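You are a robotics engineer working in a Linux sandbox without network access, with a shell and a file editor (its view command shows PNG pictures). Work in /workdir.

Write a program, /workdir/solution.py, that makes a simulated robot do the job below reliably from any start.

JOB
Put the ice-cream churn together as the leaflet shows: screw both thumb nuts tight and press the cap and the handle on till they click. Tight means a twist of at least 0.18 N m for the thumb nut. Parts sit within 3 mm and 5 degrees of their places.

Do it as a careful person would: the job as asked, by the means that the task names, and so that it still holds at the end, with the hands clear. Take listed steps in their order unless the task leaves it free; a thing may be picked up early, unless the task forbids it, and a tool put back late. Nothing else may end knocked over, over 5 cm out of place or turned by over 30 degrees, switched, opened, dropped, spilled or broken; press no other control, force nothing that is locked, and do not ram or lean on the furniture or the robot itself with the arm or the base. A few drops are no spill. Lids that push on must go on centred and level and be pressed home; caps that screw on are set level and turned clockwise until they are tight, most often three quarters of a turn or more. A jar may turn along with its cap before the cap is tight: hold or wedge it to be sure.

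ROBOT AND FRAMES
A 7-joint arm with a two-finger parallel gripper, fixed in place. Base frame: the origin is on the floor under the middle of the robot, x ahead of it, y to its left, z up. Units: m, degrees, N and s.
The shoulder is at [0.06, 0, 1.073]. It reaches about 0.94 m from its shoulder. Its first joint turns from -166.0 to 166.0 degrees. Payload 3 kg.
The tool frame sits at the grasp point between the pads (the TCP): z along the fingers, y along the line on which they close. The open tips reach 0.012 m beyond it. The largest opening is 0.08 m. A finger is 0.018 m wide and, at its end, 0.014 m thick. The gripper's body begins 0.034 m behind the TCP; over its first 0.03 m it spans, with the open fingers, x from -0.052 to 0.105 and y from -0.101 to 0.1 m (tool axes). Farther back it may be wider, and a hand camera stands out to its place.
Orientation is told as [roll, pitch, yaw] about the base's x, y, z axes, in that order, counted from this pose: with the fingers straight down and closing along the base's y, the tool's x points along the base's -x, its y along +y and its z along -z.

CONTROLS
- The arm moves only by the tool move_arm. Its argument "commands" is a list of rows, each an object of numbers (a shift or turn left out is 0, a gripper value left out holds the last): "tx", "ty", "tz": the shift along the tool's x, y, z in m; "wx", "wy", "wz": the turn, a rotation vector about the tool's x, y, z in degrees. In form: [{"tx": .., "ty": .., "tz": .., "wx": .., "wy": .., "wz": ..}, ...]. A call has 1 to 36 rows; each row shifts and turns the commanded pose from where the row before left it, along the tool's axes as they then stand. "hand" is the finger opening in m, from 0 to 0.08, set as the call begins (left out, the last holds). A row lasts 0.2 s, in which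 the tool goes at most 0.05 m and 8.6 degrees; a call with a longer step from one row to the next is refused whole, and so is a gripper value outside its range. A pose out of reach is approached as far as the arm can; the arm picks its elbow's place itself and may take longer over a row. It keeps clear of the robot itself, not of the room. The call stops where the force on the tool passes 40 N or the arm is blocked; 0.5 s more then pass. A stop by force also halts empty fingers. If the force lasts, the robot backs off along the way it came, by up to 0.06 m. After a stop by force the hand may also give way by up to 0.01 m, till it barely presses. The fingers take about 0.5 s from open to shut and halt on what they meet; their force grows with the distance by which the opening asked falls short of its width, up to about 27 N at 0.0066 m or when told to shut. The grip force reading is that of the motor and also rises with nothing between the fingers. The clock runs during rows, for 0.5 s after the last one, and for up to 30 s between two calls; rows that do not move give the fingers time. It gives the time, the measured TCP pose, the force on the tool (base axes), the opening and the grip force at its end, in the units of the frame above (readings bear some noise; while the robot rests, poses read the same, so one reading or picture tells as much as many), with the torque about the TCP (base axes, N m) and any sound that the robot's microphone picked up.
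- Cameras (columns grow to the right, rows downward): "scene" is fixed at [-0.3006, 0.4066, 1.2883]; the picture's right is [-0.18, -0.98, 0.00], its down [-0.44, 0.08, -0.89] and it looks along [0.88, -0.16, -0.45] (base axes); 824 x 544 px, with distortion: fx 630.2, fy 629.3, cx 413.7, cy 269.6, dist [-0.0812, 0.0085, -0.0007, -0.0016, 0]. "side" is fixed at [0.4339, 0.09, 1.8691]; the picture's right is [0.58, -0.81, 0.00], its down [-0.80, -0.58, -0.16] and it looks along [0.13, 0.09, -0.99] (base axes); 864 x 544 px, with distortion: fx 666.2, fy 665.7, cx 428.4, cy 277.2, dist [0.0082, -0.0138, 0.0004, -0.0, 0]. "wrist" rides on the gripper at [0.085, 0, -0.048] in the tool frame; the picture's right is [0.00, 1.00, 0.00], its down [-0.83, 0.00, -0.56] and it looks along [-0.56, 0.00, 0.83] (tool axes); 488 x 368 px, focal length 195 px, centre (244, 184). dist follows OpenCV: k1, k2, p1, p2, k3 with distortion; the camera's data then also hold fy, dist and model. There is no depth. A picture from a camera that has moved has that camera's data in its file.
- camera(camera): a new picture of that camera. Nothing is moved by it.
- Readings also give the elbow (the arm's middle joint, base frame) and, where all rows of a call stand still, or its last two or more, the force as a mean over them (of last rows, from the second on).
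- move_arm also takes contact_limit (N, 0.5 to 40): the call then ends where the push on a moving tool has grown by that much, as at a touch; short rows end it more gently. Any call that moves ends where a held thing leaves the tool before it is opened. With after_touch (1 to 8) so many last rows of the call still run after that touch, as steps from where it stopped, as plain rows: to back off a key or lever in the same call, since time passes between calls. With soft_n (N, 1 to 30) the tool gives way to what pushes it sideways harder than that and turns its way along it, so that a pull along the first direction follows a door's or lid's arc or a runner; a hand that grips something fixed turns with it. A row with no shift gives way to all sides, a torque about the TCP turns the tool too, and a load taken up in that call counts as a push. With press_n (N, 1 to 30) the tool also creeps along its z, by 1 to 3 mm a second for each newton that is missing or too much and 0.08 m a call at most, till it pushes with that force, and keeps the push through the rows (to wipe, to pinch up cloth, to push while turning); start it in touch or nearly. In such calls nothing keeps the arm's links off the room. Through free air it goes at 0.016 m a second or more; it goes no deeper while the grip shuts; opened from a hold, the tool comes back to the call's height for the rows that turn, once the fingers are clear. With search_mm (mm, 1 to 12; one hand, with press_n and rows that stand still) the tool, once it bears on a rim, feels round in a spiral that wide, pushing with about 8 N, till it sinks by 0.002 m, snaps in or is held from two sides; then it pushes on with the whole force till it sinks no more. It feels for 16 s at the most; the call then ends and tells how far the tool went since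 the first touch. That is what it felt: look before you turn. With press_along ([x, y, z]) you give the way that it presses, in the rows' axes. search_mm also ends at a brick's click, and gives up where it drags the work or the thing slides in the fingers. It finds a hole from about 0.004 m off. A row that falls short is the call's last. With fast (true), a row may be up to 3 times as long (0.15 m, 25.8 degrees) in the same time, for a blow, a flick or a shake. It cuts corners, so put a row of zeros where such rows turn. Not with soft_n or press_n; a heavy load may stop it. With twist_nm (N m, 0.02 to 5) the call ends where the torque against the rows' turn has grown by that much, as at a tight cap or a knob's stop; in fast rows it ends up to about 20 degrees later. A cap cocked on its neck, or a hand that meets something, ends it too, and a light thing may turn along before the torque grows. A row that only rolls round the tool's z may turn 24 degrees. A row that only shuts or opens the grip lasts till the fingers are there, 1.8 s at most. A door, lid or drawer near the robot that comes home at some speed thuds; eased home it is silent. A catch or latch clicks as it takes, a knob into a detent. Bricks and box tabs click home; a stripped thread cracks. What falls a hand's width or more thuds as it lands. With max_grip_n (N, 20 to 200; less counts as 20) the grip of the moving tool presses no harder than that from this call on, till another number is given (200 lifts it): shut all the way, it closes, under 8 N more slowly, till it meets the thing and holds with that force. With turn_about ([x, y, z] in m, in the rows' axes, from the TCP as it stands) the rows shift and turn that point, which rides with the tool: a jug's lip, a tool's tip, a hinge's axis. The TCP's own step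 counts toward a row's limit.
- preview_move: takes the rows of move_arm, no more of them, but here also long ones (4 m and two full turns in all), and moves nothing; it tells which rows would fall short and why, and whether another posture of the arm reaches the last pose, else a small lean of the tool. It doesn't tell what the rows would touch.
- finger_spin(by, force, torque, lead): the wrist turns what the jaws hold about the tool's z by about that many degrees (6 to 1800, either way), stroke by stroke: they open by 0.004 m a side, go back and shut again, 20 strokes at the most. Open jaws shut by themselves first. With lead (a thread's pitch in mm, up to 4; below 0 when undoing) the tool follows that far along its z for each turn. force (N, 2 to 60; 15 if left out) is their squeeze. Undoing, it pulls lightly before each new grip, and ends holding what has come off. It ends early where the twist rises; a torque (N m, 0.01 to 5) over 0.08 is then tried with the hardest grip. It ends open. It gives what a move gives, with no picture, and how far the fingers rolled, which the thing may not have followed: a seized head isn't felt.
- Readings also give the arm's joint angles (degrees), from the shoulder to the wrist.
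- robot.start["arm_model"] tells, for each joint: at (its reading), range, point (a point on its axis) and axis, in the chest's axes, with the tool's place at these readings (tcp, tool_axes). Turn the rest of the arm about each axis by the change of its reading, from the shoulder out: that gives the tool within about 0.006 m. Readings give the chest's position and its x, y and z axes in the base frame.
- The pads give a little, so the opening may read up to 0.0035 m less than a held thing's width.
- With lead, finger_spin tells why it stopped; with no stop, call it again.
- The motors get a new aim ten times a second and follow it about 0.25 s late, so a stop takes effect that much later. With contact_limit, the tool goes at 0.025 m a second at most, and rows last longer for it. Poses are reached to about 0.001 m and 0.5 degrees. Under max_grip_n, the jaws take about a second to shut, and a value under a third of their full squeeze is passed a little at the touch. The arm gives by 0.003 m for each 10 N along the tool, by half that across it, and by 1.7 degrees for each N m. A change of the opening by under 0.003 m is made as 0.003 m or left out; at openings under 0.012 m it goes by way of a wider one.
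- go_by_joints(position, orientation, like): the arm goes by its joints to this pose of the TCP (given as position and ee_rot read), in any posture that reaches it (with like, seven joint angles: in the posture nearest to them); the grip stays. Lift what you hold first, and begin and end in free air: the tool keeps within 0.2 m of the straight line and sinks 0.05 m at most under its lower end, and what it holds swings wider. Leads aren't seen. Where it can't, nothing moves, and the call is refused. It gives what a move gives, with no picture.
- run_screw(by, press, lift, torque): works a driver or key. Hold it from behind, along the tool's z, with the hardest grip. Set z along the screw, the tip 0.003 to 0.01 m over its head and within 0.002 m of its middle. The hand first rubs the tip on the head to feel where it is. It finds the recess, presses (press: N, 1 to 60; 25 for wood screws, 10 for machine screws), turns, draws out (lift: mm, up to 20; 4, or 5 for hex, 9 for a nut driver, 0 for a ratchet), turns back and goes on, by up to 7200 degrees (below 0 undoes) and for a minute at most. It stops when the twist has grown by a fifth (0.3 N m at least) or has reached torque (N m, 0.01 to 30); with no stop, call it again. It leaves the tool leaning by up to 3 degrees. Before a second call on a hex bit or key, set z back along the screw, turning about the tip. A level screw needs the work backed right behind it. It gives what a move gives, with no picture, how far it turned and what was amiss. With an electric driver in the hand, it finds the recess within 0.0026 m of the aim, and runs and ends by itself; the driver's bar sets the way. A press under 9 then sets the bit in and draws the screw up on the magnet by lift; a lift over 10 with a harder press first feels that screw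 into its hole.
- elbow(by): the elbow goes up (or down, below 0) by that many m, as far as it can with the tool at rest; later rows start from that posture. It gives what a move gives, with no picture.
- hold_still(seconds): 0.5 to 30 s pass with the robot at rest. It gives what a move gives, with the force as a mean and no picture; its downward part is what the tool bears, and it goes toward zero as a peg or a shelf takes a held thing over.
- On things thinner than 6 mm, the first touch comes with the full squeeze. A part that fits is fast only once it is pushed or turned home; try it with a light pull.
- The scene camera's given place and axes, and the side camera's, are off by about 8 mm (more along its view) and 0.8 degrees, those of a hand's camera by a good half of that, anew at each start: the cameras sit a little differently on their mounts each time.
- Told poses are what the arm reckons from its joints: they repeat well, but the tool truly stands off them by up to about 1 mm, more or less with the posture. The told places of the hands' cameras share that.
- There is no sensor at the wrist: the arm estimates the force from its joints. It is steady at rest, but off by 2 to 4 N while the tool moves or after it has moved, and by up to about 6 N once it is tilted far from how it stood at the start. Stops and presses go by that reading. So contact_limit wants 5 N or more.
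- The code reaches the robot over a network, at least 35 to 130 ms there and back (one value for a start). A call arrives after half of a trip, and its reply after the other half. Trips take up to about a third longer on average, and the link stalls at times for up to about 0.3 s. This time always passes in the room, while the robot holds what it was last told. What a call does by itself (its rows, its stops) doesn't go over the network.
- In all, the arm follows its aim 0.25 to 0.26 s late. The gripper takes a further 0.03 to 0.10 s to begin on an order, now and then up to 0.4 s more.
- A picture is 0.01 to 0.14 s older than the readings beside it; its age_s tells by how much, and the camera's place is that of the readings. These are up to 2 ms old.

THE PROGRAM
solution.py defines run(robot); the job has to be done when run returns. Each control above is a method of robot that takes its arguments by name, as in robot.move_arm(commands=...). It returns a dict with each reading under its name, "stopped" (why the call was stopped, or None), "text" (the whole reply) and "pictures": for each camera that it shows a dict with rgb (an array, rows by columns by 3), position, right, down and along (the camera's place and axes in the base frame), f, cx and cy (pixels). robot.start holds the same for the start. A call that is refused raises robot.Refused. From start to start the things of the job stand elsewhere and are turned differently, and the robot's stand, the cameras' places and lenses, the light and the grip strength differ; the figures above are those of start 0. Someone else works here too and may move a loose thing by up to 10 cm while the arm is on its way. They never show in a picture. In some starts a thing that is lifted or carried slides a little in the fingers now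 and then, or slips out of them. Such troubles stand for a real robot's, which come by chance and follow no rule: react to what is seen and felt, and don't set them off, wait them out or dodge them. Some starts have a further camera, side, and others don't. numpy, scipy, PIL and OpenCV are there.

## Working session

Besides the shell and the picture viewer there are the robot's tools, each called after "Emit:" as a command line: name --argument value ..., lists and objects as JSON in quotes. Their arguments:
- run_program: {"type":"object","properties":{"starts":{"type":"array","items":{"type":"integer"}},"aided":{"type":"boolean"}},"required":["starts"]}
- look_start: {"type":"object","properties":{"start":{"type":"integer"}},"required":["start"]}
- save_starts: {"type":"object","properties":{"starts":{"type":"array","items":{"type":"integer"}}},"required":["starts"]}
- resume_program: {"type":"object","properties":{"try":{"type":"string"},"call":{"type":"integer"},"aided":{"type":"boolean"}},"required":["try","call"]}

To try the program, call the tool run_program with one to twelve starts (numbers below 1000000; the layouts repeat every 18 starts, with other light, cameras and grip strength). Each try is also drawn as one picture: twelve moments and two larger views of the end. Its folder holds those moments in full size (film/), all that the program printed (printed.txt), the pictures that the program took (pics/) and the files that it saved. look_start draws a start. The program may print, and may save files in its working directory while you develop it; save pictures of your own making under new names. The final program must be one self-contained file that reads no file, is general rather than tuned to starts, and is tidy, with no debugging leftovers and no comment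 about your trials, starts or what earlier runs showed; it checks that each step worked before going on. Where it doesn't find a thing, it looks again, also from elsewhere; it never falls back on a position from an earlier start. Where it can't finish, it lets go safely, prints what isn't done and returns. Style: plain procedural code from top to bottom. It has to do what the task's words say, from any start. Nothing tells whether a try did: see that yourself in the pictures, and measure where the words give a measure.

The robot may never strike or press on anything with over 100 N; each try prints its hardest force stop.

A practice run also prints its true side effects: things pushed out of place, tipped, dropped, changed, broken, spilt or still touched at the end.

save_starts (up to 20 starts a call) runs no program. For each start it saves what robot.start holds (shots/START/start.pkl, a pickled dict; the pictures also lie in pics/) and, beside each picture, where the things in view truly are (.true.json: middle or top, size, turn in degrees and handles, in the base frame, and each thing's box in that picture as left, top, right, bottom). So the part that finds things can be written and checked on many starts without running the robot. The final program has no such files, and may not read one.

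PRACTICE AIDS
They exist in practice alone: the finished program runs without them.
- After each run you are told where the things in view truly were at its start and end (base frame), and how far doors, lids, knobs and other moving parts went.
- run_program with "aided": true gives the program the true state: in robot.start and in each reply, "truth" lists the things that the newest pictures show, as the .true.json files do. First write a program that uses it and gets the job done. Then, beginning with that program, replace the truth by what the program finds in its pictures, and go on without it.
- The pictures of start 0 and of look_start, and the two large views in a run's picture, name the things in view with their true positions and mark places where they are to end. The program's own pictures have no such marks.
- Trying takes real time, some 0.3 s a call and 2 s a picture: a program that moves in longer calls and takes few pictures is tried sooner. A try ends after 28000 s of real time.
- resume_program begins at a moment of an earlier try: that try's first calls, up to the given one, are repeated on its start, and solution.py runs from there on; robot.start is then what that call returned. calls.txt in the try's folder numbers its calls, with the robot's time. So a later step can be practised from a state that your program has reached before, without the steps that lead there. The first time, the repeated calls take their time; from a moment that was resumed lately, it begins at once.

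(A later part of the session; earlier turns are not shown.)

Emit:
run_program --starts '[18,19,21,22,23,25,26,27,29,30,31,33]' --aided true

```text
start 18: the program ran to its end; ended at 264 s after 174 calls; force stops 0; side effects: none; picture: runs/023_start18/film.png
truly, at the start (base frame, m): churn tub middle [0.593, 0.269, 0.829], turned -52.0 degrees; churn can middle [0.465, 0.113, 0.796], turned 50.0 degrees; churn dasher middle [0.359, 0.503, 0.843], turned -47.0 degrees; can lid middle [0.272, 0.351, 0.764], turned 12.0 degrees; churn bridge middle [0.82, 0.071, 0.756], turned 141.0 degrees; white bush middle [0.804, -0.008, 0.76], turned -49.0 degrees; red crank middle [0.749, -0.145, 0.758], turned 33.0 degrees; thumb nut middle [0.687, 0.058, 0.758], turned -90.0 degrees; thumb nut middle [0.673, 0.121, 0.758], turned -165.0 degrees; shaft cap middle [0.88, 0.11, 0.748], turned -40.0 degrees; crank handle middle [0.668, 0.005, 0.762], turned -34.0 degrees
truly, at the end (base frame, m): churn tub middle [0.593, 0.269, 0.829], turned -52.0 degrees; churn can middle [0.465, 0.113, 0.796], turned 50.0 degrees; churn dasher middle [0.359, 0.503, 0.843], turned -47.0 degrees; can lid middle [0.272, 0.351, 0.764], turned 12.0 degrees; churn bridge middle [0.82, 0.071, 0.756], turned 141.0 degrees; white bush middle [0.804, -0.008, 0.76], turned -49.0 degrees; red crank middle [0.749, -0.145, 0.758], turned 33.0 degrees; thumb nut middle [0.687, 0.058, 0.758], turned -90.0 degrees; thumb nut middle [0.673, 0.121, 0.758], turned -165.0 degrees; shaft cap middle [0.88, 0.11, 0.748], turned -40.0 degrees; crank handle middle [0.668, 0.005, 0.762], turned -34.0 degrees; crank board middle [0.735, 0.025, 0.75], turned -49.0 degrees
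c23 p15] bench  [699.5 370.4 741.8] t0.0 h0 y-44.7
[64 c38 p15] survey leaflet [752.4 408.4 741.4] t36.0 h47 y-42.7 | err [5.6 1.  0.7] true t0 y-43.0
[64 c38 p15] survey wide board [734.8  25.2 740.8] t0.0 h0 y-48.3 | err [-0.2  0.2 -4.3] true t0 y-49.0
[64 c38 p15] survey narrow board [334.8 418.6 740.8] t0.0 h0 y-46.5 | err [-0.2 -0.4 -6.3] true t0 y-47.0
[64 c38 p15] survey dasher [358.  502.8 750.6] t0.0 h0 y-46.6 | err [-1.  -0.2  0.1] true t0 y-47.0
[64 c44 p15] survey can 0.60 [465.5 112.7 740.7] t0.1 h-163 y-99.0 | err [ 0.5 -0.3  0.7] true t0 y50.0
[64 c50 p15] survey lid 0.54 [271.6 350.2 751.4] t0.1 h124 y-72.8 | err [-0.4 -0.8  1.9] true t0 y12.0
[64 c57 p15] survey bridge 0.57 [819.7  72.4 750.4] t1.6 h-125 y-39.1 | err [-0.4  1.2  0.4] true t0 y141.0
[64 c69 p15] survey crank 0.44 [ 720.1 -154.5  747.4] t36.5 h-54 y32.8 | err [ 1.  -0.7  0. ] true t34 y33.0
[64 c80 p15] survey handle 0.49 [686.9  -6.7 761.4] t86.4 h148 y-140.5 | err [ 0.4 -0.1  0.8] true t86 y-34.0
[64 c91 p15] survey cap 0.41 [880.3 110.6 741.1] t1.0 h-52 y64.2 | err [0.4 0.5 1.6] true t0 y-40.0
[64 c106 p15] survey nut 1 0.54 [672.3 120.7 751.1] t3.6 h40 y-49.7 | err [-0.3 -0.   1.1] true t0 y-165.0
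[64 c119 p15] survey nut 2 0.51 [686.9  58.4 750.6] t1.1 h28 y169.7 | err [-0.   0.5  0.6] true t0 y-90.0
[64 c131 p15] survey bush 0.61 [804.2  -6.9 750.7] t0.4 h-89 y35.1 | err [0.2 1.  1.2] true t0 y-49.0
saved survey t= 64.5
[110 c134 p18] close dasher 0.50 [358.8 503.1 751. ] t0.1 h148 y-46.4 | err [-0.4  0.2  0.5] true t0 y-47.0
[128 c135 p21] close can 0.56 [465.4 113.3 740.8] t0.1 h-48 y-112.0 | err [0.4 0.2 0.8] true t0 y50.0
[144 c137 p24] close lid 0.55 [271.7 351.  751. ] t0.1 h-91 y-144.4 | err [-0.3 -0.1  1.5] true t0 y12.0
[165 c138 p27] close bridge 0.55 [819.3  71.5 751. ] t0.2 h70 y-39.1 | err [-0.7  0.6  1. ] true t0 y141.0
[179 c140 p30] close crank 0.46 [ 719.7 -153.9  748.6] t35.5 h-54 y33.4 | err [0.3 0.3 1.6] true t34 y33.0
[198 c141 p33] close handle 0.44 [686.6  -6.3 761.6] t85.9 h148 y-127.0 | err [0.1 0.2 1.2] true t86 y-34.0
[216 c143 p36] close cap 0.50 [880.3 110.  741.2] t0.4 h74 y-118.7 | err [0.3 0.  1.7] true t0 y-40.0
[232 c145 p39] close nut 1 0.52 [673.5 121.2 750.9] t0.5 h-118 y-13.4 | err [0.5 0.1 0.9] true t0 y-165.0
[250 c147 p42] close nut 2 0.48 [687.2  58.3 750.8] t0.4 h77 y-177.9 | err [0.2 0.4 0.8] true t0 y-90.0
[264 c148 p45] close bush 0.62 [804.   -7.6 751. ] t0.4 h98 y39.4 | err [0.  0.5 1.5] true t0 y-49.0
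saved end t= 264.0

start 19: the program ran to its end; ended at 274 s after 177 calls; force stops 0; side effects: none; picture: runs/023_start19/film.png
truly, at the start (base frame, m): churn tub middle [0.581, 0.334, 0.829], turned -51.0 degrees; churn can middle [0.457, 0.203, 0.796], turned -146.0 degrees; churn dasher middle [0.371, 0.582, 0.843], turned -46.0 degrees; can lid middle [0.361, 0.432, 0.764], turned 32.0 degrees; churn bridge middle [0.906, 0.114, 0.756], turned -21.0 degrees; white bush middle [0.813, 0.071, 0.76], turned -45.0 degrees; red crank middle [0.701, 0.018, 0.765], turned -136.0 degrees; thumb nut middle [0.678, 0.218, 0.752], turned 15.0 degrees; thumb nut middle [0.513, 0.129, 0.748], turned 148.0 degrees; shaft cap middle [0.589, 0.145, 0.748], turned 162.0 degrees; crank handle middle [0.838, -0.045, 0.752], turned -119.0 degrees
truly, at the end (base frame, m): churn tub middle [0.581, 0.334, 0.829], turned -51.0 degrees; churn can middle [0.457, 0.203, 0.796], turned -146.0 degrees; churn dasher middle [0.371, 0.582, 0.843], turned -46.0 degrees; can lid middle [0.361, 0.432, 0.764], turned 32.0 degrees; churn bridge middle [0.906, 0.114, 0.756], turned -21.0 degrees; white bush middle [0.813, 0.071, 0.76], turned -45.0 degrees; red crank middle [0.701, 0.018, 0.765], turned -136.0 degrees; thumb nut middle [0.678, 0.218, 0.752], turned 15.0 degrees; thumb nut middle [0.513, 0.129, 0.748], turned 148.0 degrees; shaft cap middle [0.589, 0.145, 0.748], turned 162.0 degrees; crank handle middle [0.838, -0.045, 0.752], turned -119.0 degrees; crank board middle [0.742, 0.099, 0.75], turned -45.0 degrees
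4 c22 p15] bench  [701.5 440.5 740.8] t0.0 h0 y-44.8
[64 c38 p15] survey leaflet [730.3 505.9 740.4] t36.0 h48 y-42.3 | err [ 5.1  4.  -0.3] true t0 y-42.0
[64 c38 p15] survey wide board [742.8 100.4 739.8] t0.0 h0 y-44.8 | err [ 0.8  1.4 -5.3] true t0 y-45.0
[64 c38 p15] survey narrow board [348.2 497.8 739.8] t0.0 h0 y-46.2 | err [ 0.2 -0.2 -7.3] true t0 y-46.0
[64 c38 p15] survey dasher [371.1 582.7 749.6] t0.0 h0 y-45.9 | err [ 0.1  0.7 -0.9] true t0 y-46.0
[64 c44 p15] survey can 0.62 [458.2 203.2 739.7] t0.1 h132 y20.4 | err [ 1.1  0.3 -0.3] true t0 y-146.0
[64 c51 p15] survey lid 0.60 [361.4 432.  749.7] t0.1 h-97 y-11.8 | err [ 0.4 -0.   0.2] true t0 y32.0
[64 c58 p15] survey bridge 0.62 [906.6 115.7 749.6] t0.4 h-107 y-20.5 | err [ 0.6  1.7 -0.4] true t0 y-21.0
[64 c72 p15] survey crank 0.52 [723.8  39.6 750. ] t0.6 h157 y-136.3 | err [ 1.4  1.3 -0.4] true t0 y-136.0
[64 c82 p15] survey handle 0.45 [817.6 -38.7 749.9] t86.2 h-12 y72.2 | err [ 1.   1.8 -0.6] true t86 y-119.0
[64 c92 p15] survey cap 0.49 [589.6 146.  740.6] t0.6 h-62 y-13.2 | err [0.7 0.9 1.1] true t0 y162.0
[64 c107 p15] survey nut 1 0.55 [514.5 129.1 740.1] t1.5 h169 y-64.0 | err [1.3 0.2 0.1] true t0 y148.0
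[64 c120 p15] survey nut 2 0.43 [683.  214.2 746.8] t49.2 h136 y114.9 | err [0.6 0.4 0. ] true t47 y15.0
[64 c132 p15] survey bush 0.64 [813.7  72.5 750.3] t0.5 h-89 y82.7 | err [0.7 1.4 0.8] true t0 y-45.0
saved survey t= 63.5
[110 c135 p18] close dasher 0.51 [371.5 582.7 750. ] t0.1 h-166 y-46.2 | err [ 0.4  0.7 -0.5] true t0 y-46.0
[132 c136 p21] close can 0.57 [457.8 203.9 740. ] t0.2 h-141 y131.5 | err [ 0.6  0.7 -0. ] true t0 y-146.0
[152 c138 p24] close lid 0.61 [361.4 432.4 750.3] t0.2 h-129 y-49.2 | err [0.4 0.4 0.8] true t0 y32.0
[174 c140 p27] close bridge 0.59 [906.3 115.  750.1] t0.6 h70 y-20.5 | err [0.3 1.1 0.1] true t0 y-21.0
[189 c142 p30] close crank 0.48 [723.1  39.5 750.4] t0.3 h-117 y-136.3 | err [0.8 1.1 0. ] true t0 y-136.0
[206 c143 p33] close handle 0.49 [817.  -39.  750.6] t86.3 h-12 y-96.0 | err [ 0.4  1.4 -0. ] true t86 y-119.0
[224 c144 p36] close cap 0.48 [589.2 145.7 740.5] t0.7 h66 y40.8 | err [0.2 0.8 1. ] true t0 y162.0
[240 c146 p39] close nut 1 0.55 [513.6 129.2 740.1] t1.3 h80 y-81.0 | err [0.7 0.3 0.1] true t0 y148.0
[259 c148 p42] close nut 2 0.51 [682.6 214.5 746.9] t47.4 h138 y163.7 | err [0.2 0.5 0.3] true t47 y15.0
[274 c149 p45] close bush 0.59 [813.6  71.8 750.3] t0.3 h116 y68.8 | err [0.5 0.9 0.8] true t0 y-45.0
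saved end t= 274.3

start 21: the program ran to its end; ended at 273 s after 170 calls; force stops 0; side effects: none; picture: runs/023_start21/film.png
truly, at the start (base frame, m): churn tub middle [0.607, 0.279, 0.829], turned -50.0 degrees; churn can middle [0.506, 0.15, 0.796], turned -133.0 degrees; churn dasher middle [0.394, 0.556, 0.843], turned -39.0 degrees; can lid middle [0.526, 0.541, 0.762], turned -33.0 degrees; churn bridge middle [0.793, 0.206, 0.756], turned -122.0 degrees; white bush middle [0.849, 0.035, 0.76], turned -45.0 degrees; red crank middle [0.82, 0.101, 0.765], turned 4.0 degrees; thumb nut middle [0.929, 0.153, 0.748], turned -167.0 degrees; thumb nut middle [0.83, -0.066, 0.753], turned 51.0 degrees; shaft cap middle [0.773, -0.098, 0.758], turned 55.0 degrees; crank handle middle [0.874, 0.173, 0.757], turned 13.0 degrees; dasher board middle [0.382, 0.47, 0.752], turned -39.0 degrees
truly, at the end (base frame, m): churn tub middle [0.607, 0.279, 0.829], turned -50.0 degrees; churn can middle [0.506, 0.15, 0.796], turned -133.0 degrees; churn dasher middle [0.394, 0.556, 0.843], turned -39.0 degrees; can lid middle [0.526, 0.541, 0.762], turned -33.0 degrees; churn bridge middle [0.793, 0.206, 0.756], turned -122.0 degrees; white bush middle [0.77, 0.062, 0.76], turned -47.0 degrees; red crank middle [0.82, 0.101, 0.765], turned 4.0 degrees; thumb nut middle [0.929, 0.153, 0.748], turned -167.0 degrees; thumb nut middle [0.83, -0.066, 0.753], turned 51.0 degrees; shaft cap middle [0.773, -0.098, 0.758], turned 55.0 degrees; crank handle middle [0.874, 0.173, 0.757], turned 13.0 degrees; crank board middle [0.778, 0.063, 0.75], turned -45.0 degrees
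40.2] t36.0 h54 y-35.8 | err [ 9.2 -3.  -0.5] true t0 y-36.0
[63 c39 p15] survey wide board [777.3  62.4 739.6] t0.0 h0 y-44.9 | err [-0.7 -0.6 -5.5] true t0 y-45.0
[63 c39 p15] survey narrow board [382.  468.3 739.6] t0.0 h0 y-38.9 | err [ 0.  -1.7 -7.5] true t0 y-39.0
[63 c39 p15] survey dasher [394.5 556.2 749.4] t0.0 h0 y-38.6 | err [ 0.5  0.2 -1.1] true t0 y-39.0
[63 c46 p15] survey can 0.53 [506.3 148.6 739.2] t0.1 h178 y39.0 | err [ 0.2 -1.4 -0.8] true t0 y-133.0
[63 c52 p15] survey lid 0.51 [524.2 538.4 747.3] t8.0 h42 y-137.2 | err [-0.3 -1.3 -0.3] true t8 y-33.0
[63 c60 p15] survey bridge 0.54 [792.9 204.5 750. ] t1.0 h147 y-121.4 | err [-0.2 -1.5  0. ] true t0 y-122.0
[63 c78 p15] survey crank 0.42 [790.   97.7 750. ] t1.8 h78 y4.4 | err [-0.6 -0.6 -0.5] true t0 y4.0
[63 c93 p15] survey handle 0.47 [892.9 179.9 747.9] t67.2 h-157 y-106.6 | err [ 0.3 -1.  -0.6] true t68 y13.0
[63 c101 p15] survey cap 0.40 [772.5 -99.5 750.5] t1.5 h146 y-109.2 | err [-0.7 -1.4  1. ] true t0 y55.0
[63 c114 p15] survey nut 1 0.48 [929.6 151.4 738.8] t1.0 h12 y165.0 | err [ 0.7 -1.6 -1.2] true t0 y-167.0
[63 c124 p15] survey nut 2 0.35 [824.3 -62.4 748.5] t54.6 h-46 y-117.6 | err [-1.2 -1.1  0.2] true t54 y51.0
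[63 c134 p15] survey bush 0.58 [848.2  34.2 750.2] t1.0 h143 y73.1 | err [-0.9 -0.7  0.7] true t0 y-45.0
saved survey t= 63.3
[109 c137 p18] close dasher 0.43 [394.4 555.6 749.8] t0.1 h35 y-38.8 | err [ 0.6 -0.3 -0.7] true t0 y-39.0
[131 c139 p21] close can 0.50 [506.6 149.2 739.7] t0.1 h-135 y-6.2 | err [ 0.5 -0.9 -0.3] true t0 y-133.0
[153 c141 p24] close lid 0.50 [524.2 538.2 747.3] t8.2 h42 y-140.4 | err [-0.3 -1.4 -0.3] true t8 y-33.0
[172 c142 p27] close bridge 0.54 [792.7 204.6 749.7] t0.6 h143 y-121.5 | err [-0.3 -1.4 -0.3] true t0 y-122.0
[190 c145 p30] close crank 0.42 [790.6  98.3 749.7] t1.0 h-65 y4.3 | err [-0.  -0.7 -0.7] true t0 y4.0
[206 c147 p33] close handle 0.44 [892.3 180.4 748.4] t67.5 h-157 y177.3 | err [-0.2 -0.7 -0.2] true t68 y13.0
[223 c148 p36] close cap 0.46 [772.5 -99.4 750.2] t1.2 h37 y120.3 | err [-0.4 -1.3  0.7] true t0 y55.0
[242 c152 p39] close nut 1 0.53 [928.7 151.2 739.3] t2.1 h44 y-178.1 | err [-0.1 -1.6 -0.7] true t0 y-167.0
      truth: bush moved [0.849, 0.035, 0.76] -> [0.77, 0.062, 0.76]
[258 c153 p42] close nut 2 0.44 [824.9 -61.9 748.3] t55.2 h-47 y-85.1 | err [-0.6 -0.8 -0.2] true t54 y51.0
[273 c154 p45] close bush 0.00 [848.1  34.3 749.4] t0.3 h86 y-0.0 | err [ 78.1 -27.6  -0.1] true t0 y-47.0
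saved end t= 272.7

start 22: the program ran to its end; ended at 265 s after 174 calls; force stops 0; side effects: none; picture: runs/023_start22/film.png
truly, at the start (base frame, m): churn tub middle [0.478, 0.341, 0.829], turned -51.0 degrees; churn can middle [0.215, 0.418, 0.806], turned 109.0 degrees; churn dasher middle [0.224, 0.587, 0.843], turned -40.0 degrees; can lid middle [0.043, 0.519, 0.761], turned 49.0 degrees; churn bridge middle [0.689, 0.192, 0.756], turned -60.0 degrees; white bush middle [0.672, 0.071, 0.76], turned -45.0 degrees; red crank middle [0.272, 0.274, 0.755], turned 135.0 degrees; thumb nut middle [0.462, 0.144, 0.75], turned 83.0 degrees; thumb nut middle [0.4, 0.051, 0.748], turned -72.0 degrees; shaft cap middle [0.516, -0.069, 0.75], turned -55.0 degrees; crank handle middle [0.47, 0.007, 0.752], turned -169.0 degrees; crank board middle [0.601, 0.099, 0.75], turned -45.0 degrees
truly, at the end (base frame, m): churn tub middle [0.478, 0.341, 0.829], turned -51.0 degrees; churn can middle [0.215, 0.418, 0.806], turned 109.0 degrees; churn dasher middle [0.224, 0.587, 0.843], turned -40.0 degrees; can lid middle [0.043, 0.519, 0.761], turned 49.0 degrees; churn bridge middle [0.689, 0.192, 0.756], turned -60.0 degrees; white bush middle [0.672, 0.071, 0.76], turned -45.0 degrees; red crank middle [0.272, 0.274, 0.755], turned 135.0 degrees; thumb nut middle [0.462, 0.144, 0.75], turned 83.0 degrees; thumb nut middle [0.4, 0.051, 0.748], turned -72.0 degrees; shaft cap middle [0.516, -0.069, 0.75], turned -55.0 degrees; crank handle middle [0.47, 0.007, 0.752], turned -169.0 degrees; crank board middle [0.601, 0.099, 0.75], turned -45.0 degrees
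61.7 437.  741.4] t0.0 h0 y-45.2
[63 c39 p15] survey leaflet [636.3 481.  740.9] t36.0 h47 y-43.5 | err [2.4 3.7 0.2] true t0 y-43.0
[63 c39 p15] survey wide board [601.5  97.6 740.4] t0.0 h0 y-45.2 | err [ 0.5 -1.4 -4.7] true t0 y-45.0
[63 c39 p15] survey narrow board [211.7 500.1 740.4] t0.0 h0 y-40.6 | err [ 1.7 -0.9 -6.7] true t0 y-40.0
[63 c39 p15] survey dasher [226.6 587.4 750.2] t0.0 h0 y-41.0 | err [ 2.6  0.4 -0.3] true t0 y-40.0
[63 c44 p15] survey can 0.48 [216.8 416.8 750.1] t0.4 h78 y-123.1 | err [ 1.9 -0.8  0.1] true t0 y109.0
[63 c49 p15] survey lid 0.53 [ 45.2 518.1 745.3] t6.8 h142 y-27.0 | err [ 0.8  0.2 -1.3] true t7 y49.0
[63 c56 p15] survey bridge 0.61 [690.  190.8 749.9] t1.0 h-160 y-60.6 | err [ 0.9 -1.3 -0.1] true t0 y-60.0
[63 c73 p15] survey crank 0.47 [293.5 252.6 740.2] t1.4 h63 y134.6 | err [ 1.1 -0.2 -0.2] true t0 y135.0
[63 c83 p15] survey handle 0.41 [464.9  27.  751.4] t86.4 h-77 y-158.8 | err [-0.4 -1.3  0.8] true t86 y-169.0
[63 c91 p15] survey cap 0.42 [510.1 -76.  751.2] t90.8 h46 y-47.6 | err [-0.1 -0.9  1. ] true t86 y-55.0
[63 c103 p15] survey nut 1 0.54 [400.4  50.1 740.7] t1.0 h49 y-49.4 | err [ 0.5 -0.8  0.7] true t0 y-72.0
[63 c117 p15] survey nut 2 0.54 [462.8 140.9 742.6] t17.5 h117 y163.4 | err [-0.3 -1.   0.3] true t16 y83.0
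[63 c128 p15] survey bush 0.63 [671.9  69.  750.5] t0.7 h19 y15.0 | err [ 0. -2.  1.] true t0 y-45.0
saved survey t= 62.6
[109 c131 p18] close dasher 0.53 [226.  587.2 750.5] t0.2 h176 y-40.4 | err [ 1.7  0.2 -0. ] true t0 y-40.0
[127 c133 p21] close can 0.50 [216.8 417.7 750.6] t0.2 h161 y-55.7 | err [ 1.6 -0.3  0.6] true t0 y109.0
[144 c134 p24] close lid 0.56 [ 45.  517.5 746.8] t7.1 h146 y-18.0 | err [ 0.5 -0.5  0.2] true t7 y49.0
[164 c135 p27] close bridge 0.55 [689.6 191.7 750.6] t0.4 h65 y-60.6 | err [ 0.6 -0.2  0.6] true t0 y-60.0
[182 c138 p30] close crank 0.47 [294.5 253.1 740.8] t0.7 h-179 y134.9 | err [ 1.6 -0.   0.3] true t0 y135.0
[199 c140 p33] close handle 0.46 [465.6  27.6 751.3] t86.4 h-77 y-154.5 | err [ 0.4 -0.7  0.7] true t86 y-169.0
[213 c141 p36] close cap 0.42 [511.3 -75.3 750.1] t86.3 h46 y-38.6 | err [ 1.2 -0.2  0.6] true t86 y-55.0
[229 c142 p39] close nut 1 0.57 [401.4  50.5 740.6] t0.7 h97 y-50.5 | err [ 1.4 -0.5  0.6] true t0 y-72.0
[246 c144 p42] close nut 2 0.49 [464.1 142.7 742.8] t15.6 h134 y27.4 | err [0.6 0.2 0.5] true t16 y83.0
[265 c145 p45] close bush 0.58 [672.7  70.  750.7] t0.5 h151 y-11.9 | err [ 0.6 -0.9  1.2] true t0 y-45.0
saved end t= 264.8

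start 23: the program ran to its end; ended at 282 s after 169 calls; force stops 0; side effects: none; picture: runs/023_start23/film.png
truly, at the start (base frame, m): churn tub middle [0.541, 0.335, 0.829], turned -46.0 degrees; churn can middle [0.308, 0.402, 0.806], turned -42.0 degrees; churn dasher middle [0.289, 0.591, 0.843], turned -38.0 degrees; can lid middle [0.143, 0.501, 0.763], turned -122.0 degrees; churn bridge middle [0.739, 0.166, 0.756], turned -45.0 degrees; white bush middle [0.742, 0.071, 0.76], turned -45.0 degrees; red crank middle [0.631, -0.003, 0.765], turned 139.0 degrees; thumb nut middle [0.724, -0.033, 0.75], turned -56.0 degrees; thumb nut middle [0.607, 0.09, 0.758], turned 138.0 degrees; shaft cap middle [0.491, 0.066, 0.748], turned 165.0 degrees; crank handle middle [0.827, 0.15, 0.756], turned 17.0 degrees; crank board middle [0.672, 0.099, 0.75], turned -45.0 degrees
truly, at the end (base frame, m): churn tub middle [0.541, 0.335, 0.829], turned -46.0 degrees; churn can middle [0.308, 0.402, 0.806], turned -42.0 degrees; churn dasher middle [0.289, 0.591, 0.843], turned -38.0 degrees; can lid middle [0.143, 0.501, 0.763], turned -122.0 degrees; churn bridge middle [0.739, 0.166, 0.756], turned -45.0 degrees; white bush middle [0.742, 0.071, 0.76], turned -45.0 degrees; red crank middle [0.631, -0.003, 0.765], turned 139.0 degrees; thumb nut middle [0.724, -0.033, 0.75], turned -56.0 degrees; thumb nut middle [0.607, 0.09, 0.758], turned 138.0 degrees; shaft cap middle [0.491, 0.066, 0.748], turned 165.0 degrees; crank handle middle [0.827, 0.15, 0.756], turned 17.0 degrees; crank board middle [0.672, 0.099, 0.75], turned -45.0 degrees
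 438.7 740.9] t0.0 h0 y-44.8
[69 c38 p15] survey leaflet [690.4 478.4 740.5] t36.0 h54 y-36.4 | err [ 5.4 -2.3 -0.3] true t0 y-37.0
[69 c38 p15] survey wide board [671.3  98.1 739.9] t0.0 h0 y-44.7 | err [-0.7 -0.9 -5.2] true t0 y-45.0
[69 c38 p15] survey narrow board [277.8 502.1 739.9] t0.0 h0 y-37.6 | err [-0.2 -1.9 -7.2] true t0 y-38.0
[69 c38 p15] survey dasher [287.7 589.9 749.7] t0.0 h0 y-37.2 | err [-1.3 -1.1 -0.8] true t0 y-38.0
[69 c44 p15] survey can 0.44 [307.6 400.6 750.2] t0.4 h59 y-98.1 | err [-0.2 -1.1  0.2] true t0 y-42.0
[69 c49 p15] survey lid 0.50 [144.7 497.7 749.1] t9.5 h160 y-58.7 | err [-0.5 -2.5  0.4] true t9 y-122.0
[69 c55 p15] survey bridge 0.49 [738.7 166.3 750.2] t2.2 h-133 y-44.7 | err [-0.4  0.2  0.2] true t0 y-45.0
[69 c71 p15] survey crank 0.42 [653.6 -23.7 750.2] t1.8 h65 y139.5 | err [ 0.5 -1.2 -0.3] true t0 y139.0
[69 c85 p15] survey handle 0.43 [806.1 143.2 761.9] t104.6 h18 y122.2 | err [-0.7 -0.3  0.4] true t103 y17.0
[69 c93 p15] survey cap 0.39 [491.2  65.2 741.1] t2.0 h164 y-135.9 | err [-0.1 -0.7  1.6] true t0 y165.0
[69 c104 p15] survey nut 1 0.44 [607.1  89.1 750.3] t1.2 h48 y42.7 | err [ 0.2 -0.7  0.3] true t0 y138.0
[69 c115 p15] survey nut 2 0.38 [722.8 -31.2 743.3] t16.4 h-49 y8.2 | err [0.3 0.1 0.9] true t16 y-56.0
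[69 c126 p15] survey bush 0.55 [742.7  70.7 750.8] t1.3 h-178 y-128.3 | err [ 0.5 -0.3  1.3] true t0 y-45.0
saved survey t= 69.3
[117 c129 p18] close dasher 0.44 [288.6 589.9 750. ] t0.1 h104 y-37.6 | err [-0.5 -0.9 -0.5] true t0 y-38.0
[139 c130 p21] close can 0.46 [307.6 401.6 750.1] t0.2 h31 y-39.7 | err [-0.3 -0.4  0.1] true t0 y-42.0
[155 c132 p24] close lid 0.51 [144.9 498.7 749.1] t9.7 h160 y-55.2 | err [-0.3 -1.5  0.4] true t9 y-122.0
[178 c133 p27] close bridge 0.48 [738.5 165.7 750. ] t0.8 h55 y-44.8 | err [-0.5 -0.2  0. ] true t0 y-45.0
[197 c136 p30] close crank 0.42 [653.  -23.1 750.3] t1.0 h65 y139.3 | err [-0.2 -0.7  0. ] true t0 y139.0
[218 c138 p33] close handle 0.44 [806.2 142.4 761.9] t103.4 h18 y179.8 | err [-0.6 -0.9  0.8] true t103 y17.0
[240 c139 p36] close cap 0.45 [490.5  66.  740.7] t0.4 h-171 y-12.8 | err [-0.5 -0.   1.2] true t0 y165.0
[253 c140 p39] close nut 1 0.46 [607.2  89.6 750.2] t0.2 h110 y130.8 | err [ 0.1 -0.3  0.2] true t0 y138.0
[268 c141 p42] close nut 2 0.50 [722.5 -31.7 742.5] t15.6 h-45 y-35.9 | err [ 0.  -0.2  0.2] true t16 y-56.0
[282 c142 p45] close bush 0.56 [742.1  70.3 750.5] t0.2 h64 y0.1 | err [ 0.1 -0.6  1. ] true t0 y-45.0
saved end t= 282.1

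start 25: the program ran to its end; ended at 275 s after 171 calls; force stops 0; side effects: none; picture: runs/023_start25/film.png
truly, at the start (base frame, m): churn tub middle [0.562, 0.396, 0.829], turned -54.0 degrees; churn can middle [0.465, 0.214, 0.796], turned 94.0 degrees; churn dasher middle [0.345, 0.633, 0.843], turned -48.0 degrees; can lid middle [0.261, 0.423, 0.764], turned -113.0 degrees; churn bridge middle [0.846, 0.244, 0.753], turned 21.0 degrees; white bush middle [0.778, 0.106, 0.76], turned -45.0 degrees; red crank middle [0.585, 0.141, 0.765], turned 46.0 degrees; thumb nut middle [0.686, 0.266, 0.758], turned -165.0 degrees; thumb nut middle [0.766, 0.309, 0.748], turned -67.0 degrees; shaft cap middle [0.764, -0.002, 0.748], turned 79.0 degrees; crank handle middle [0.694, 0.029, 0.762], turned 27.0 degrees; dasher board middle [0.32, 0.55, 0.752], turned -48.0 degrees
truly, at the end (base frame, m): churn tub middle [0.562, 0.396, 0.829], turned -54.0 degrees; churn can middle [0.465, 0.214, 0.796], turned 94.0 degrees; churn dasher middle [0.345, 0.633, 0.843], turned -48.0 degrees; can lid middle [0.261, 0.423, 0.764], turned -113.0 degrees; churn bridge middle [0.846, 0.244, 0.753], turned 21.0 degrees; white bush middle [0.778, 0.106, 0.76], turned -45.0 degrees; red crank middle [0.585, 0.141, 0.765], turned 46.0 degrees; thumb nut middle [0.686, 0.266, 0.758], turned -165.0 degrees; thumb nut middle [0.766, 0.309, 0.748], turned -67.0 degrees; shaft cap middle [0.764, -0.002, 0.748], turned 79.0 degrees; crank handle middle [0.694, 0.029, 0.762], turned 27.0 degrees; crank board middle [0.707, 0.134, 0.75], turned -45.0 degrees
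5] bench  [663.6 475.1 740.8] t0.0 h0 y-44.9
[63 c37 p15] survey leaflet [721.5 522.3 740.4] t36.0 h59 y-31.1 | err [ 4.1 -2.4 -0.3] true t0 y-31.0
[63 c37 p15] survey wide board [705.6 134.1 739.8] t0.0 h0 y-44.8 | err [-1.4  0.1 -5.3] true t0 y-45.0
[63 c37 p15] survey narrow board [318.5 547.6 739.8] t0.0 h0 y-47.6 | err [-1.5 -2.4 -7.3] true t0 y-48.0
[63 c37 p15] survey dasher [343.5 632.2 749.6] t0.0 h0 y-47.7 | err [-1.5 -0.8 -0.9] true t0 y-48.0
[63 c44 p15] survey can 0.60 [463.7 212.8 739.7] t0.1 h64 y-92.2 | err [-1.3 -1.1 -0.3] true t0 y94.0
[63 c49 p15] survey lid 0.50 [260.5 421.9 750.9] t0.2 h78 y-59.1 | err [-0.5 -1.   1.4] true t0 y-113.0
[63 c56 p15] survey bridge 0.59 [844.  243.5 746.8] t3.9 h46 y21.5 | err [-1.7 -0.2 -0.2] true t4 y21.0
[63 c74 p15] survey crank 0.48 [563.7 119.7 750.4] t0.8 h124 y46.4 | err [-1.1  0.1  0.2] true t0 y46.0
[63 c85 p15] survey handle 0.54 [688.7  50.7 763.5] t90.6 h-78 y-169.6 | err [-1.   0.3  1.3] true t86 y27.0
[63 c94 p15] survey cap 0.36 [764.   -2.3 740.1] t1.3 h-158 y39.3 | err [-0.2 -0.3  0.6] true t0 y79.0
[63 c110 p15] survey nut 1 0.54 [765.2 308.4 739.5] t1.2 h58 y-77.4 | err [-0.7 -0.5 -0.5] true t0 y-67.0
[63 c122 p15] survey nut 2 0.53 [685.2 265.6 749.9] t1.0 h-76 y-153.8 | err [-0.8 -0.5 -0.1] true t0 y-165.0
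[63 c131 p15] survey bush 0.53 [776.8 106.  750.3] t0.2 h114 y-4.1 | err [-1.2  0.1  0.8] true t0 y-45.0
saved survey t= 63.4
[110 c134 p18] close dasher 0.51 [343.9 632.5 750.1] t0.1 h51 y-47.4 | err [-1.  -0.5 -0.4] true t0 y-48.0
[131 c136 p21] close can 0.62 [463.5 213.6 740. ] t0.1 h13 y-155.8 | err [-1.5 -0.4  0. ] true t0 y94.0
[151 c138 p24] close lid 0.46 [260.6 422.3 750.2] t0.1 h-153 y-22.2 | err [-0.4 -0.7  0.7] true t0 y-113.0
[169 c139 p27] close bridge 0.56 [844.2 242.9 747.5] t3.9 h51 y21.6 | err [-1.5 -0.8  0.5] true t4 y21.0
[188 c142 p30] close crank 0.48 [563.2 119.7 750.1] t0.4 h-18 y46.1 | err [-1.3 -0.2 -0.2] true t0 y46.0
[206 c143 p33] close handle 0.53 [689.5  50.2 760.9] t86.3 h-80 y-160.9 | err [-0.6 -0.3  0.3] true t86 y27.0
[222 c144 p36] close cap 0.46 [763.5  -2.3 740.5] t0.6 h-36 y53.6 | err [-0.4 -0.3  1. ] true t0 y79.0
[244 c146 p39] close nut 1 0.58 [764.8 308.6 740.5] t1.1 h37 y87.4 | err [-1.1 -0.3  0.5] true t0 y-67.0
[261 c148 p42] close nut 2 0.52 [684.9 265.2 750.1] t0.2 h52 y37.9 | err [-1.1 -0.7  0.1] true t0 y-165.0
[275 c149 p45] close bush 0.54 [776.9 105.6 750.6] t0.3 h42 y-4.4 | err [-1.  -0.4  1.1] true t0 y-45.0
saved end t= 274.7

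start 26: the program ran to its end; ended at 278 s after 175 calls; force stops 0; side effects: none; picture: runs/023_start26/film.png
truly, at the start (base frame, m): churn tub middle [0.545, 0.344, 0.829], turned -48.0 degrees; churn can middle [0.466, 0.573, 0.796], turned 132.0 degrees; churn dasher middle [0.313, 0.545, 0.843], turned -47.0 degrees; can lid middle [0.314, 0.262, 0.754], turned 141.0 degrees; churn bridge middle [0.821, 0.187, 0.753], turned 51.0 degrees; white bush middle [0.731, 0.074, 0.76], turned -44.0 degrees; red crank middle [0.765, 0.313, 0.755], turned -47.0 degrees; thumb nut middle [0.516, 0.155, 0.754], turned 43.0 degrees; thumb nut middle [0.629, -0.046, 0.758], turned 111.0 degrees; shaft cap middle [0.575, -0.038, 0.748], turned -119.0 degrees; crank handle middle [0.445, 0.126, 0.752], turned -32.0 degrees; dasher board middle [0.288, 0.462, 0.752], turned -47.0 degrees
truly, at the end (base frame, m): churn tub middle [0.545, 0.344, 0.829], turned -48.0 degrees; churn can middle [0.466, 0.573, 0.796], turned 132.0 degrees; churn dasher middle [0.313, 0.545, 0.843], turned -47.0 degrees; can lid middle [0.314, 0.262, 0.754], turned 141.0 degrees; churn bridge middle [0.821, 0.187, 0.753], turned 51.0 degrees; white bush middle [0.681, 0.122, 0.76], turned -47.0 degrees; red crank middle [0.765, 0.313, 0.755], turned -47.0 degrees; thumb nut middle [0.516, 0.155, 0.754], turned 43.0 degrees; thumb nut middle [0.629, -0.046, 0.758], turned 111.0 degrees; shaft cap middle [0.575, -0.038, 0.748], turned -119.0 degrees; crank handle middle [0.445, 0.126, 0.752], turned -32.0 degrees; crank board middle [0.66, 0.102, 0.75], turned -44.0 degrees
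t36.0 h50 y-39.5 | err [ 6.  -2.1 -0.4] true t0 y-41.0
[72 c44 p16] survey wide board [659.7 101.4 739.7] t0.0 h0 y-44.0 | err [-0.3 -0.6 -5.4] true t0 y-44.0
[72 c44 p16] survey narrow board [288.4 461.2 739.7] t0.0 h0 y-47.5 | err [ 0.4 -0.8 -7.4] true t0 y-47.0
[72 c44 p16] survey dasher [312.7 545.3 749.5] t0.0 h0 y-47.7 | err [-0.3  0.3 -1. ] true t0 y-47.0
[72 c50 p16] survey can 0.42 [466.4 574.  738.7] t0.2 h127 y-47.3 | err [ 0.3  1.1 -1.3] true t0 y132.0
[72 c56 p16] survey lid 0.36 [314.2 261.3 740.1] t1.1 h-26 y-43.5 | err [ 0.4 -0.8  0.6] true t0 y141.0
[72 c63 p16] survey bridge 0.48 [820.8 186.1 746.9] t3.8 h58 y-128.7 | err [ 0.1 -0.6 -0.2] true t4 y51.0
[72 c83 p16] survey crank 0.33 [746.5 335.5 739.7] t5.7 h-135 y-46.2 | err [ 0.8  0.3 -0.6] true t0 y-47.0
[72 c93 p16] survey handle 0.38 [461.4 140.1 750. ] t86.3 h-138 y-49.0 | err [ 0.1 -0.5 -0.6] true t86 y-32.0
[72 c101 p16] survey cap 0.41 [575.8 -37.7 757.4] t174.0 h-79 y73.6 | err [ 1.  -0.5  0.9] true t180 y-119.0
[72 c113 p16] survey nut 1 0.38 [630.3 -45.5 749.4] t0.5 h-76 y27.5 | err [ 1.4  0.5 -0.6] true t0 y111.0
[72 c128 p16] survey nut 2 0.30 [522.  148.8 754.4] t92.4 h134 y-123.0 | err [ 0.4 -0.5  0. ] true t90 y43.0
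[72 c139 p16] survey bush 0.49 [731.5  74.  750.7] t2.6 h122 y17.1 | err [0.3 0.4 1.1] true t0 y-44.0
saved survey t= 72.1
[119 c142 p19] close dasher 0.36 [313.  545.4 750.2] t0.1 h68 y-47.4 | err [ 0.   0.5 -0.3] true t0 y-47.0
[142 c143 p22] close can 0.50 [466.  573.3 739.8] t0.1 h-27 y-115.7 | err [ 0.1  0.2 -0.2] true t0 y132.0
[160 c145 p25] close lid 0.36 [314.7 261.5 740.6] t0.4 h4 y-140.0 | err [ 0.8 -0.5  1.1] true t0 y141.0
[179 c146 p28] close bridge 0.44 [821.  186.4 747. ] t3.7 h53 y-128.7 | err [ 0.2 -0.3 -0. ] true t4 y51.0
[194 c149 p31] close crank 0.34 [745.  334.4 740.1] t1.9 h43 y-47.2 | err [ 0.3  0.2 -0.1] true t0 y-47.0
[213 c150 p34] close handle 0.38 [461.1 140.7 750.6] t85.9 h-139 y-52.4 | err [-0.2  0.2  0.2] true t86 y-32.0
[232 c151 p37] close cap 0.42 [575.7 -37.5 757.8] t176.8 h-37 y92.8 | err [1.1 0.3 1.3] true t180 y-119.0
[244 c152 p40] close nut 1 0.42 [629.8 -45.4 750. ] t0.6 h-137 y-52.5 | err [0.8 0.5 0. ] true t0 y111.0
[262 c154 p43] close nut 2 0.36 [522.  149.1 754.4] t90.3 h133 y-137.0 | err [ 0.6 -0.   0.4] true t90 y43.0
      truth: bush moved [0.731, 0.074, 0.76] -> [0.681, 0.122, 0.76]
[278 c155 p46] close bush 0.01 [724.6  66.6 759.3] t42.3 h39 y42.0 | err [ 49.1 -50.9   7.1] true t0 y-47.0
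saved end t= 277.8

start 27: the program ran to its end; ended at 289 s after 176 calls; force stops 0; side effects: none; picture: runs/023_start27/film.png
truly, at the start (base frame, m): churn tub middle [0.562, 0.382, 0.829], turned -56.0 degrees; churn can middle [0.383, 0.296, 0.796], turned 23.0 degrees; churn dasher middle [0.337, 0.634, 0.843], turned -39.0 degrees; can lid middle [0.196, 0.619, 0.761], turned -45.0 degrees; churn bridge middle [0.774, 0.201, 0.756], turned -45.0 degrees; white bush middle [0.778, 0.106, 0.76], turned -45.0 degrees; red crank middle [0.765, -0.056, 0.755], turned 90.0 degrees; thumb nut middle [0.865, 0.211, 0.748], turned 168.0 degrees; thumb nut middle [0.486, 0.163, 0.748], turned -76.0 degrees; shaft cap middle [0.429, 0.187, 0.748], turned -92.0 degrees; crank handle middle [0.552, 0.174, 0.752], turned -14.0 degrees; dasher board middle [0.324, 0.547, 0.752], turned -39.0 degrees
truly, at the end (base frame, m): churn tub middle [0.562, 0.382, 0.829], turned -56.0 degrees; churn can middle [0.383, 0.296, 0.796], turned 23.0 degrees; churn dasher middle [0.337, 0.634, 0.843], turned -39.0 degrees; can lid middle [0.196, 0.619, 0.761], turned -45.0 degrees; churn bridge middle [0.774, 0.201, 0.756], turned -45.0 degrees; white bush middle [0.744, 0.162, 0.76], turned -45.0 degrees; red crank middle [0.765, -0.056, 0.755], turned 90.0 degrees; thumb nut middle [0.865, 0.211, 0.748], turned 168.0 degrees; thumb nut middle [0.486, 0.163, 0.748], turned -76.0 degrees; shaft cap middle [0.429, 0.187, 0.748], turned -92.0 degrees; crank handle middle [0.552, 0.174, 0.752], turned -14.0 degrees; crank board middle [0.707, 0.134, 0.75], turned -45.0 degrees
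32.7 740.6] t36.0 h38 y-52.2 | err [ 0.8 -0.4 -0.1] true t0 y-52.0
[63 c38 p15] survey wide board [706.5 133.4 740. ] t0.0 h0 y-45.0 | err [-0.5 -0.6 -5.1] true t0 y-45.0
[63 c38 p15] survey narrow board [323.7 546.4 740. ] t0.0 h0 y-39.4 | err [-0.3 -0.6 -7.1] true t0 y-39.0
[63 c38 p15] survey dasher [336.3 633.3 749.8] t0.0 h0 y-38.5 | err [-0.7 -0.7 -0.7] true t0 y-39.0
[63 c44 p15] survey can 0.48 [382.2 295.6 739.9] t0.0 h80 y-58.1 | err [-0.8 -0.3 -0.1] true t0 y23.0
[63 c51 p15] survey lid 0.53 [196.8 617.1 745.6] t6.7 h140 y-31.7 | err [-0.5 -0.8 -1. ] true t7 y-45.0
[63 c58 p15] survey bridge 0.54 [774.7 201.6 751.1] t6.4 h-135 y-45.1 | err [0.3 0.2 1. ] true t0 y-45.0
[63 c70 p15] survey crank 0.39 [765.6 -86.7 740.4] t4.7 h168 y90.6 | err [-0.9 -1.  -0.4] true t0 y90.0
[63 c85 p15] survey handle 0.44 [563.3 192.5 751. ] t85.7 h-120 y-54.4 | err [ 0.3 -0.3  0.7] true t86 y-14.0
[63 c93 p15] survey cap 0.40 [428.8 186.3 740.1] t0.3 h88 y-5.6 | err [-0.1 -0.6  0.6] true t0 y-92.0
[63 c107 p15] survey nut 1 0.49 [864.9 210.6 739.9] t1.1 h-52 y40.5 | err [ 0.1 -0.5 -0.1] true t0 y168.0
[63 c120 p15] survey nut 2 0.46 [485.1 162.4 739.5] t1.4 h23 y38.8 | err [-0.7 -0.5 -0.5] true t0 y-76.0
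[63 c131 p15] survey bush 0.61 [777.7 105.2 750.6] t0.9 h149 y-101.9 | err [-0.4 -0.8  1.1] true t0 y-45.0
saved survey t= 62.6
[112 c134 p18] close dasher 0.43 [336.5 633.5 750.4] t0.1 h141 y-39.1 | err [-0.6 -0.3 -0.1] true t0 y-39.0
[137 c136 p21] close can 0.50 [382.3 295.8 740.1] t0.2 h113 y-123.0 | err [-0.7 -0.1  0.1] true t0 y23.0
[158 c138 p24] close lid 0.53 [197.1 617.3 746.6] t6.9 h141 y136.1 | err [-0.3 -0.5 -0. ] true t7 y-45.0
[179 c139 p27] close bridge 0.53 [774.2 200.9 750.3] t0.3 h-162 y-45.0 | err [ 0.2 -0.1  0.3] true t0 y-45.0
[197 c141 p30] close crank 0.39 [764.8 -86.2 740.5] t1.6 h-167 y89.7 | err [-0.5 -0.9  0.5] true t0 y90.0
[214 c143 p33] close handle 0.43 [563.4 193.  750.9] t86.2 h-121 y-156.1 | err [0.2 0.3 0.3] true t86 y-14.0
[235 c144 p36] close cap 0.40 [429.3 186.5 740.5] t1.2 h132 y179.2 | err [ 0.1 -0.3  1. ] true t0 y-92.0
[254 c146 p39] close nut 1 0.53 [864.6 211.1 740.6] t0.4 h129 y160.9 | err [-0.5  0.2  0.6] true t0 y168.0
[273 c148 p42] close nut 2 0.54 [485.7 163.  740.4] t1.2 h127 y-11.5 | err [-0.4  0.1  0.4] true t0 y-76.0
      truth: bush moved [0.778, 0.106, 0.76] -> [0.744, 0.162, 0.76]
[289 c149 p45] close bush 0.04 [781.6  98.5 769.1] t49.1 h46 y-6.0 | err [ 43.2 -57.9  15.9] true t0 y-45.0
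saved end t= 289.2

start 29: the program ran to its end; ended at 283 s after 174 calls; force stops 0; side effects: none; picture: runs/023_start29/film.png
truly, at the start (base frame, m): churn tub middle [0.486, 0.314, 0.829], turned -43.0 degrees; churn can middle [0.265, 0.39, 0.806], turned -42.0 degrees; churn dasher middle [0.246, 0.514, 0.843], turned -42.0 degrees; can lid middle [0.31, 0.207, 0.754], turned -159.0 degrees; churn bridge middle [0.753, 0.184, 0.746], turned 119.0 degrees; white bush middle [0.683, 0.029, 0.76], turned -42.0 degrees; red crank middle [0.426, 0.081, 0.755], turned -83.0 degrees; thumb nut middle [0.494, -0.032, 0.75], turned 134.0 degrees; thumb nut middle [0.776, -0.005, 0.748], turned -33.0 degrees; shaft cap middle [0.709, -0.103, 0.748], turned -113.0 degrees; crank handle middle [0.58, 0.185, 0.762], turned -134.0 degrees; crank board middle [0.611, 0.053, 0.75], turned -42.0 degrees
truly, at the end (base frame, m): churn tub middle [0.486, 0.314, 0.829], turned -43.0 degrees; churn can middle [0.265, 0.39, 0.806], turned -42.0 degrees; churn dasher middle [0.246, 0.514, 0.843], turned -42.0 degrees; can lid middle [0.31, 0.207, 0.754], turned -159.0 degrees; churn bridge middle [0.753, 0.184, 0.746], turned 119.0 degrees; white bush middle [0.683, 0.029, 0.76], turned -42.0 degrees; red crank middle [0.426, 0.081, 0.755], turned -83.0 degrees; thumb nut middle [0.494, -0.032, 0.75], turned 134.0 degrees; thumb nut middle [0.776, -0.005, 0.748], turned -33.0 degrees; shaft cap middle [0.709, -0.103, 0.748], turned -113.0 degrees; crank handle middle [0.58, 0.185, 0.762], turned -134.0 degrees; crank board middle [0.611, 0.053, 0.75], turned -42.0 degrees
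t0.0 h0 y-44.9
[65 c39 p15] survey leaflet [635.5 465.6 740.3] t36.0 h36 y-53.6 | err [ 4.8 -0.3 -0.4] true t0 y-54.0
[65 c39 p15] survey wide board [608.8  52.6 739.7] t0.0 h0 y-41.3 | err [-2.2 -0.4 -5.4] true t0 y-42.0
[65 c39 p15] survey narrow board [228.5 427.3 739.7] t0.0 h0 y-41.9 | err [-1.5 -0.7 -7.4] true t0 y-42.0
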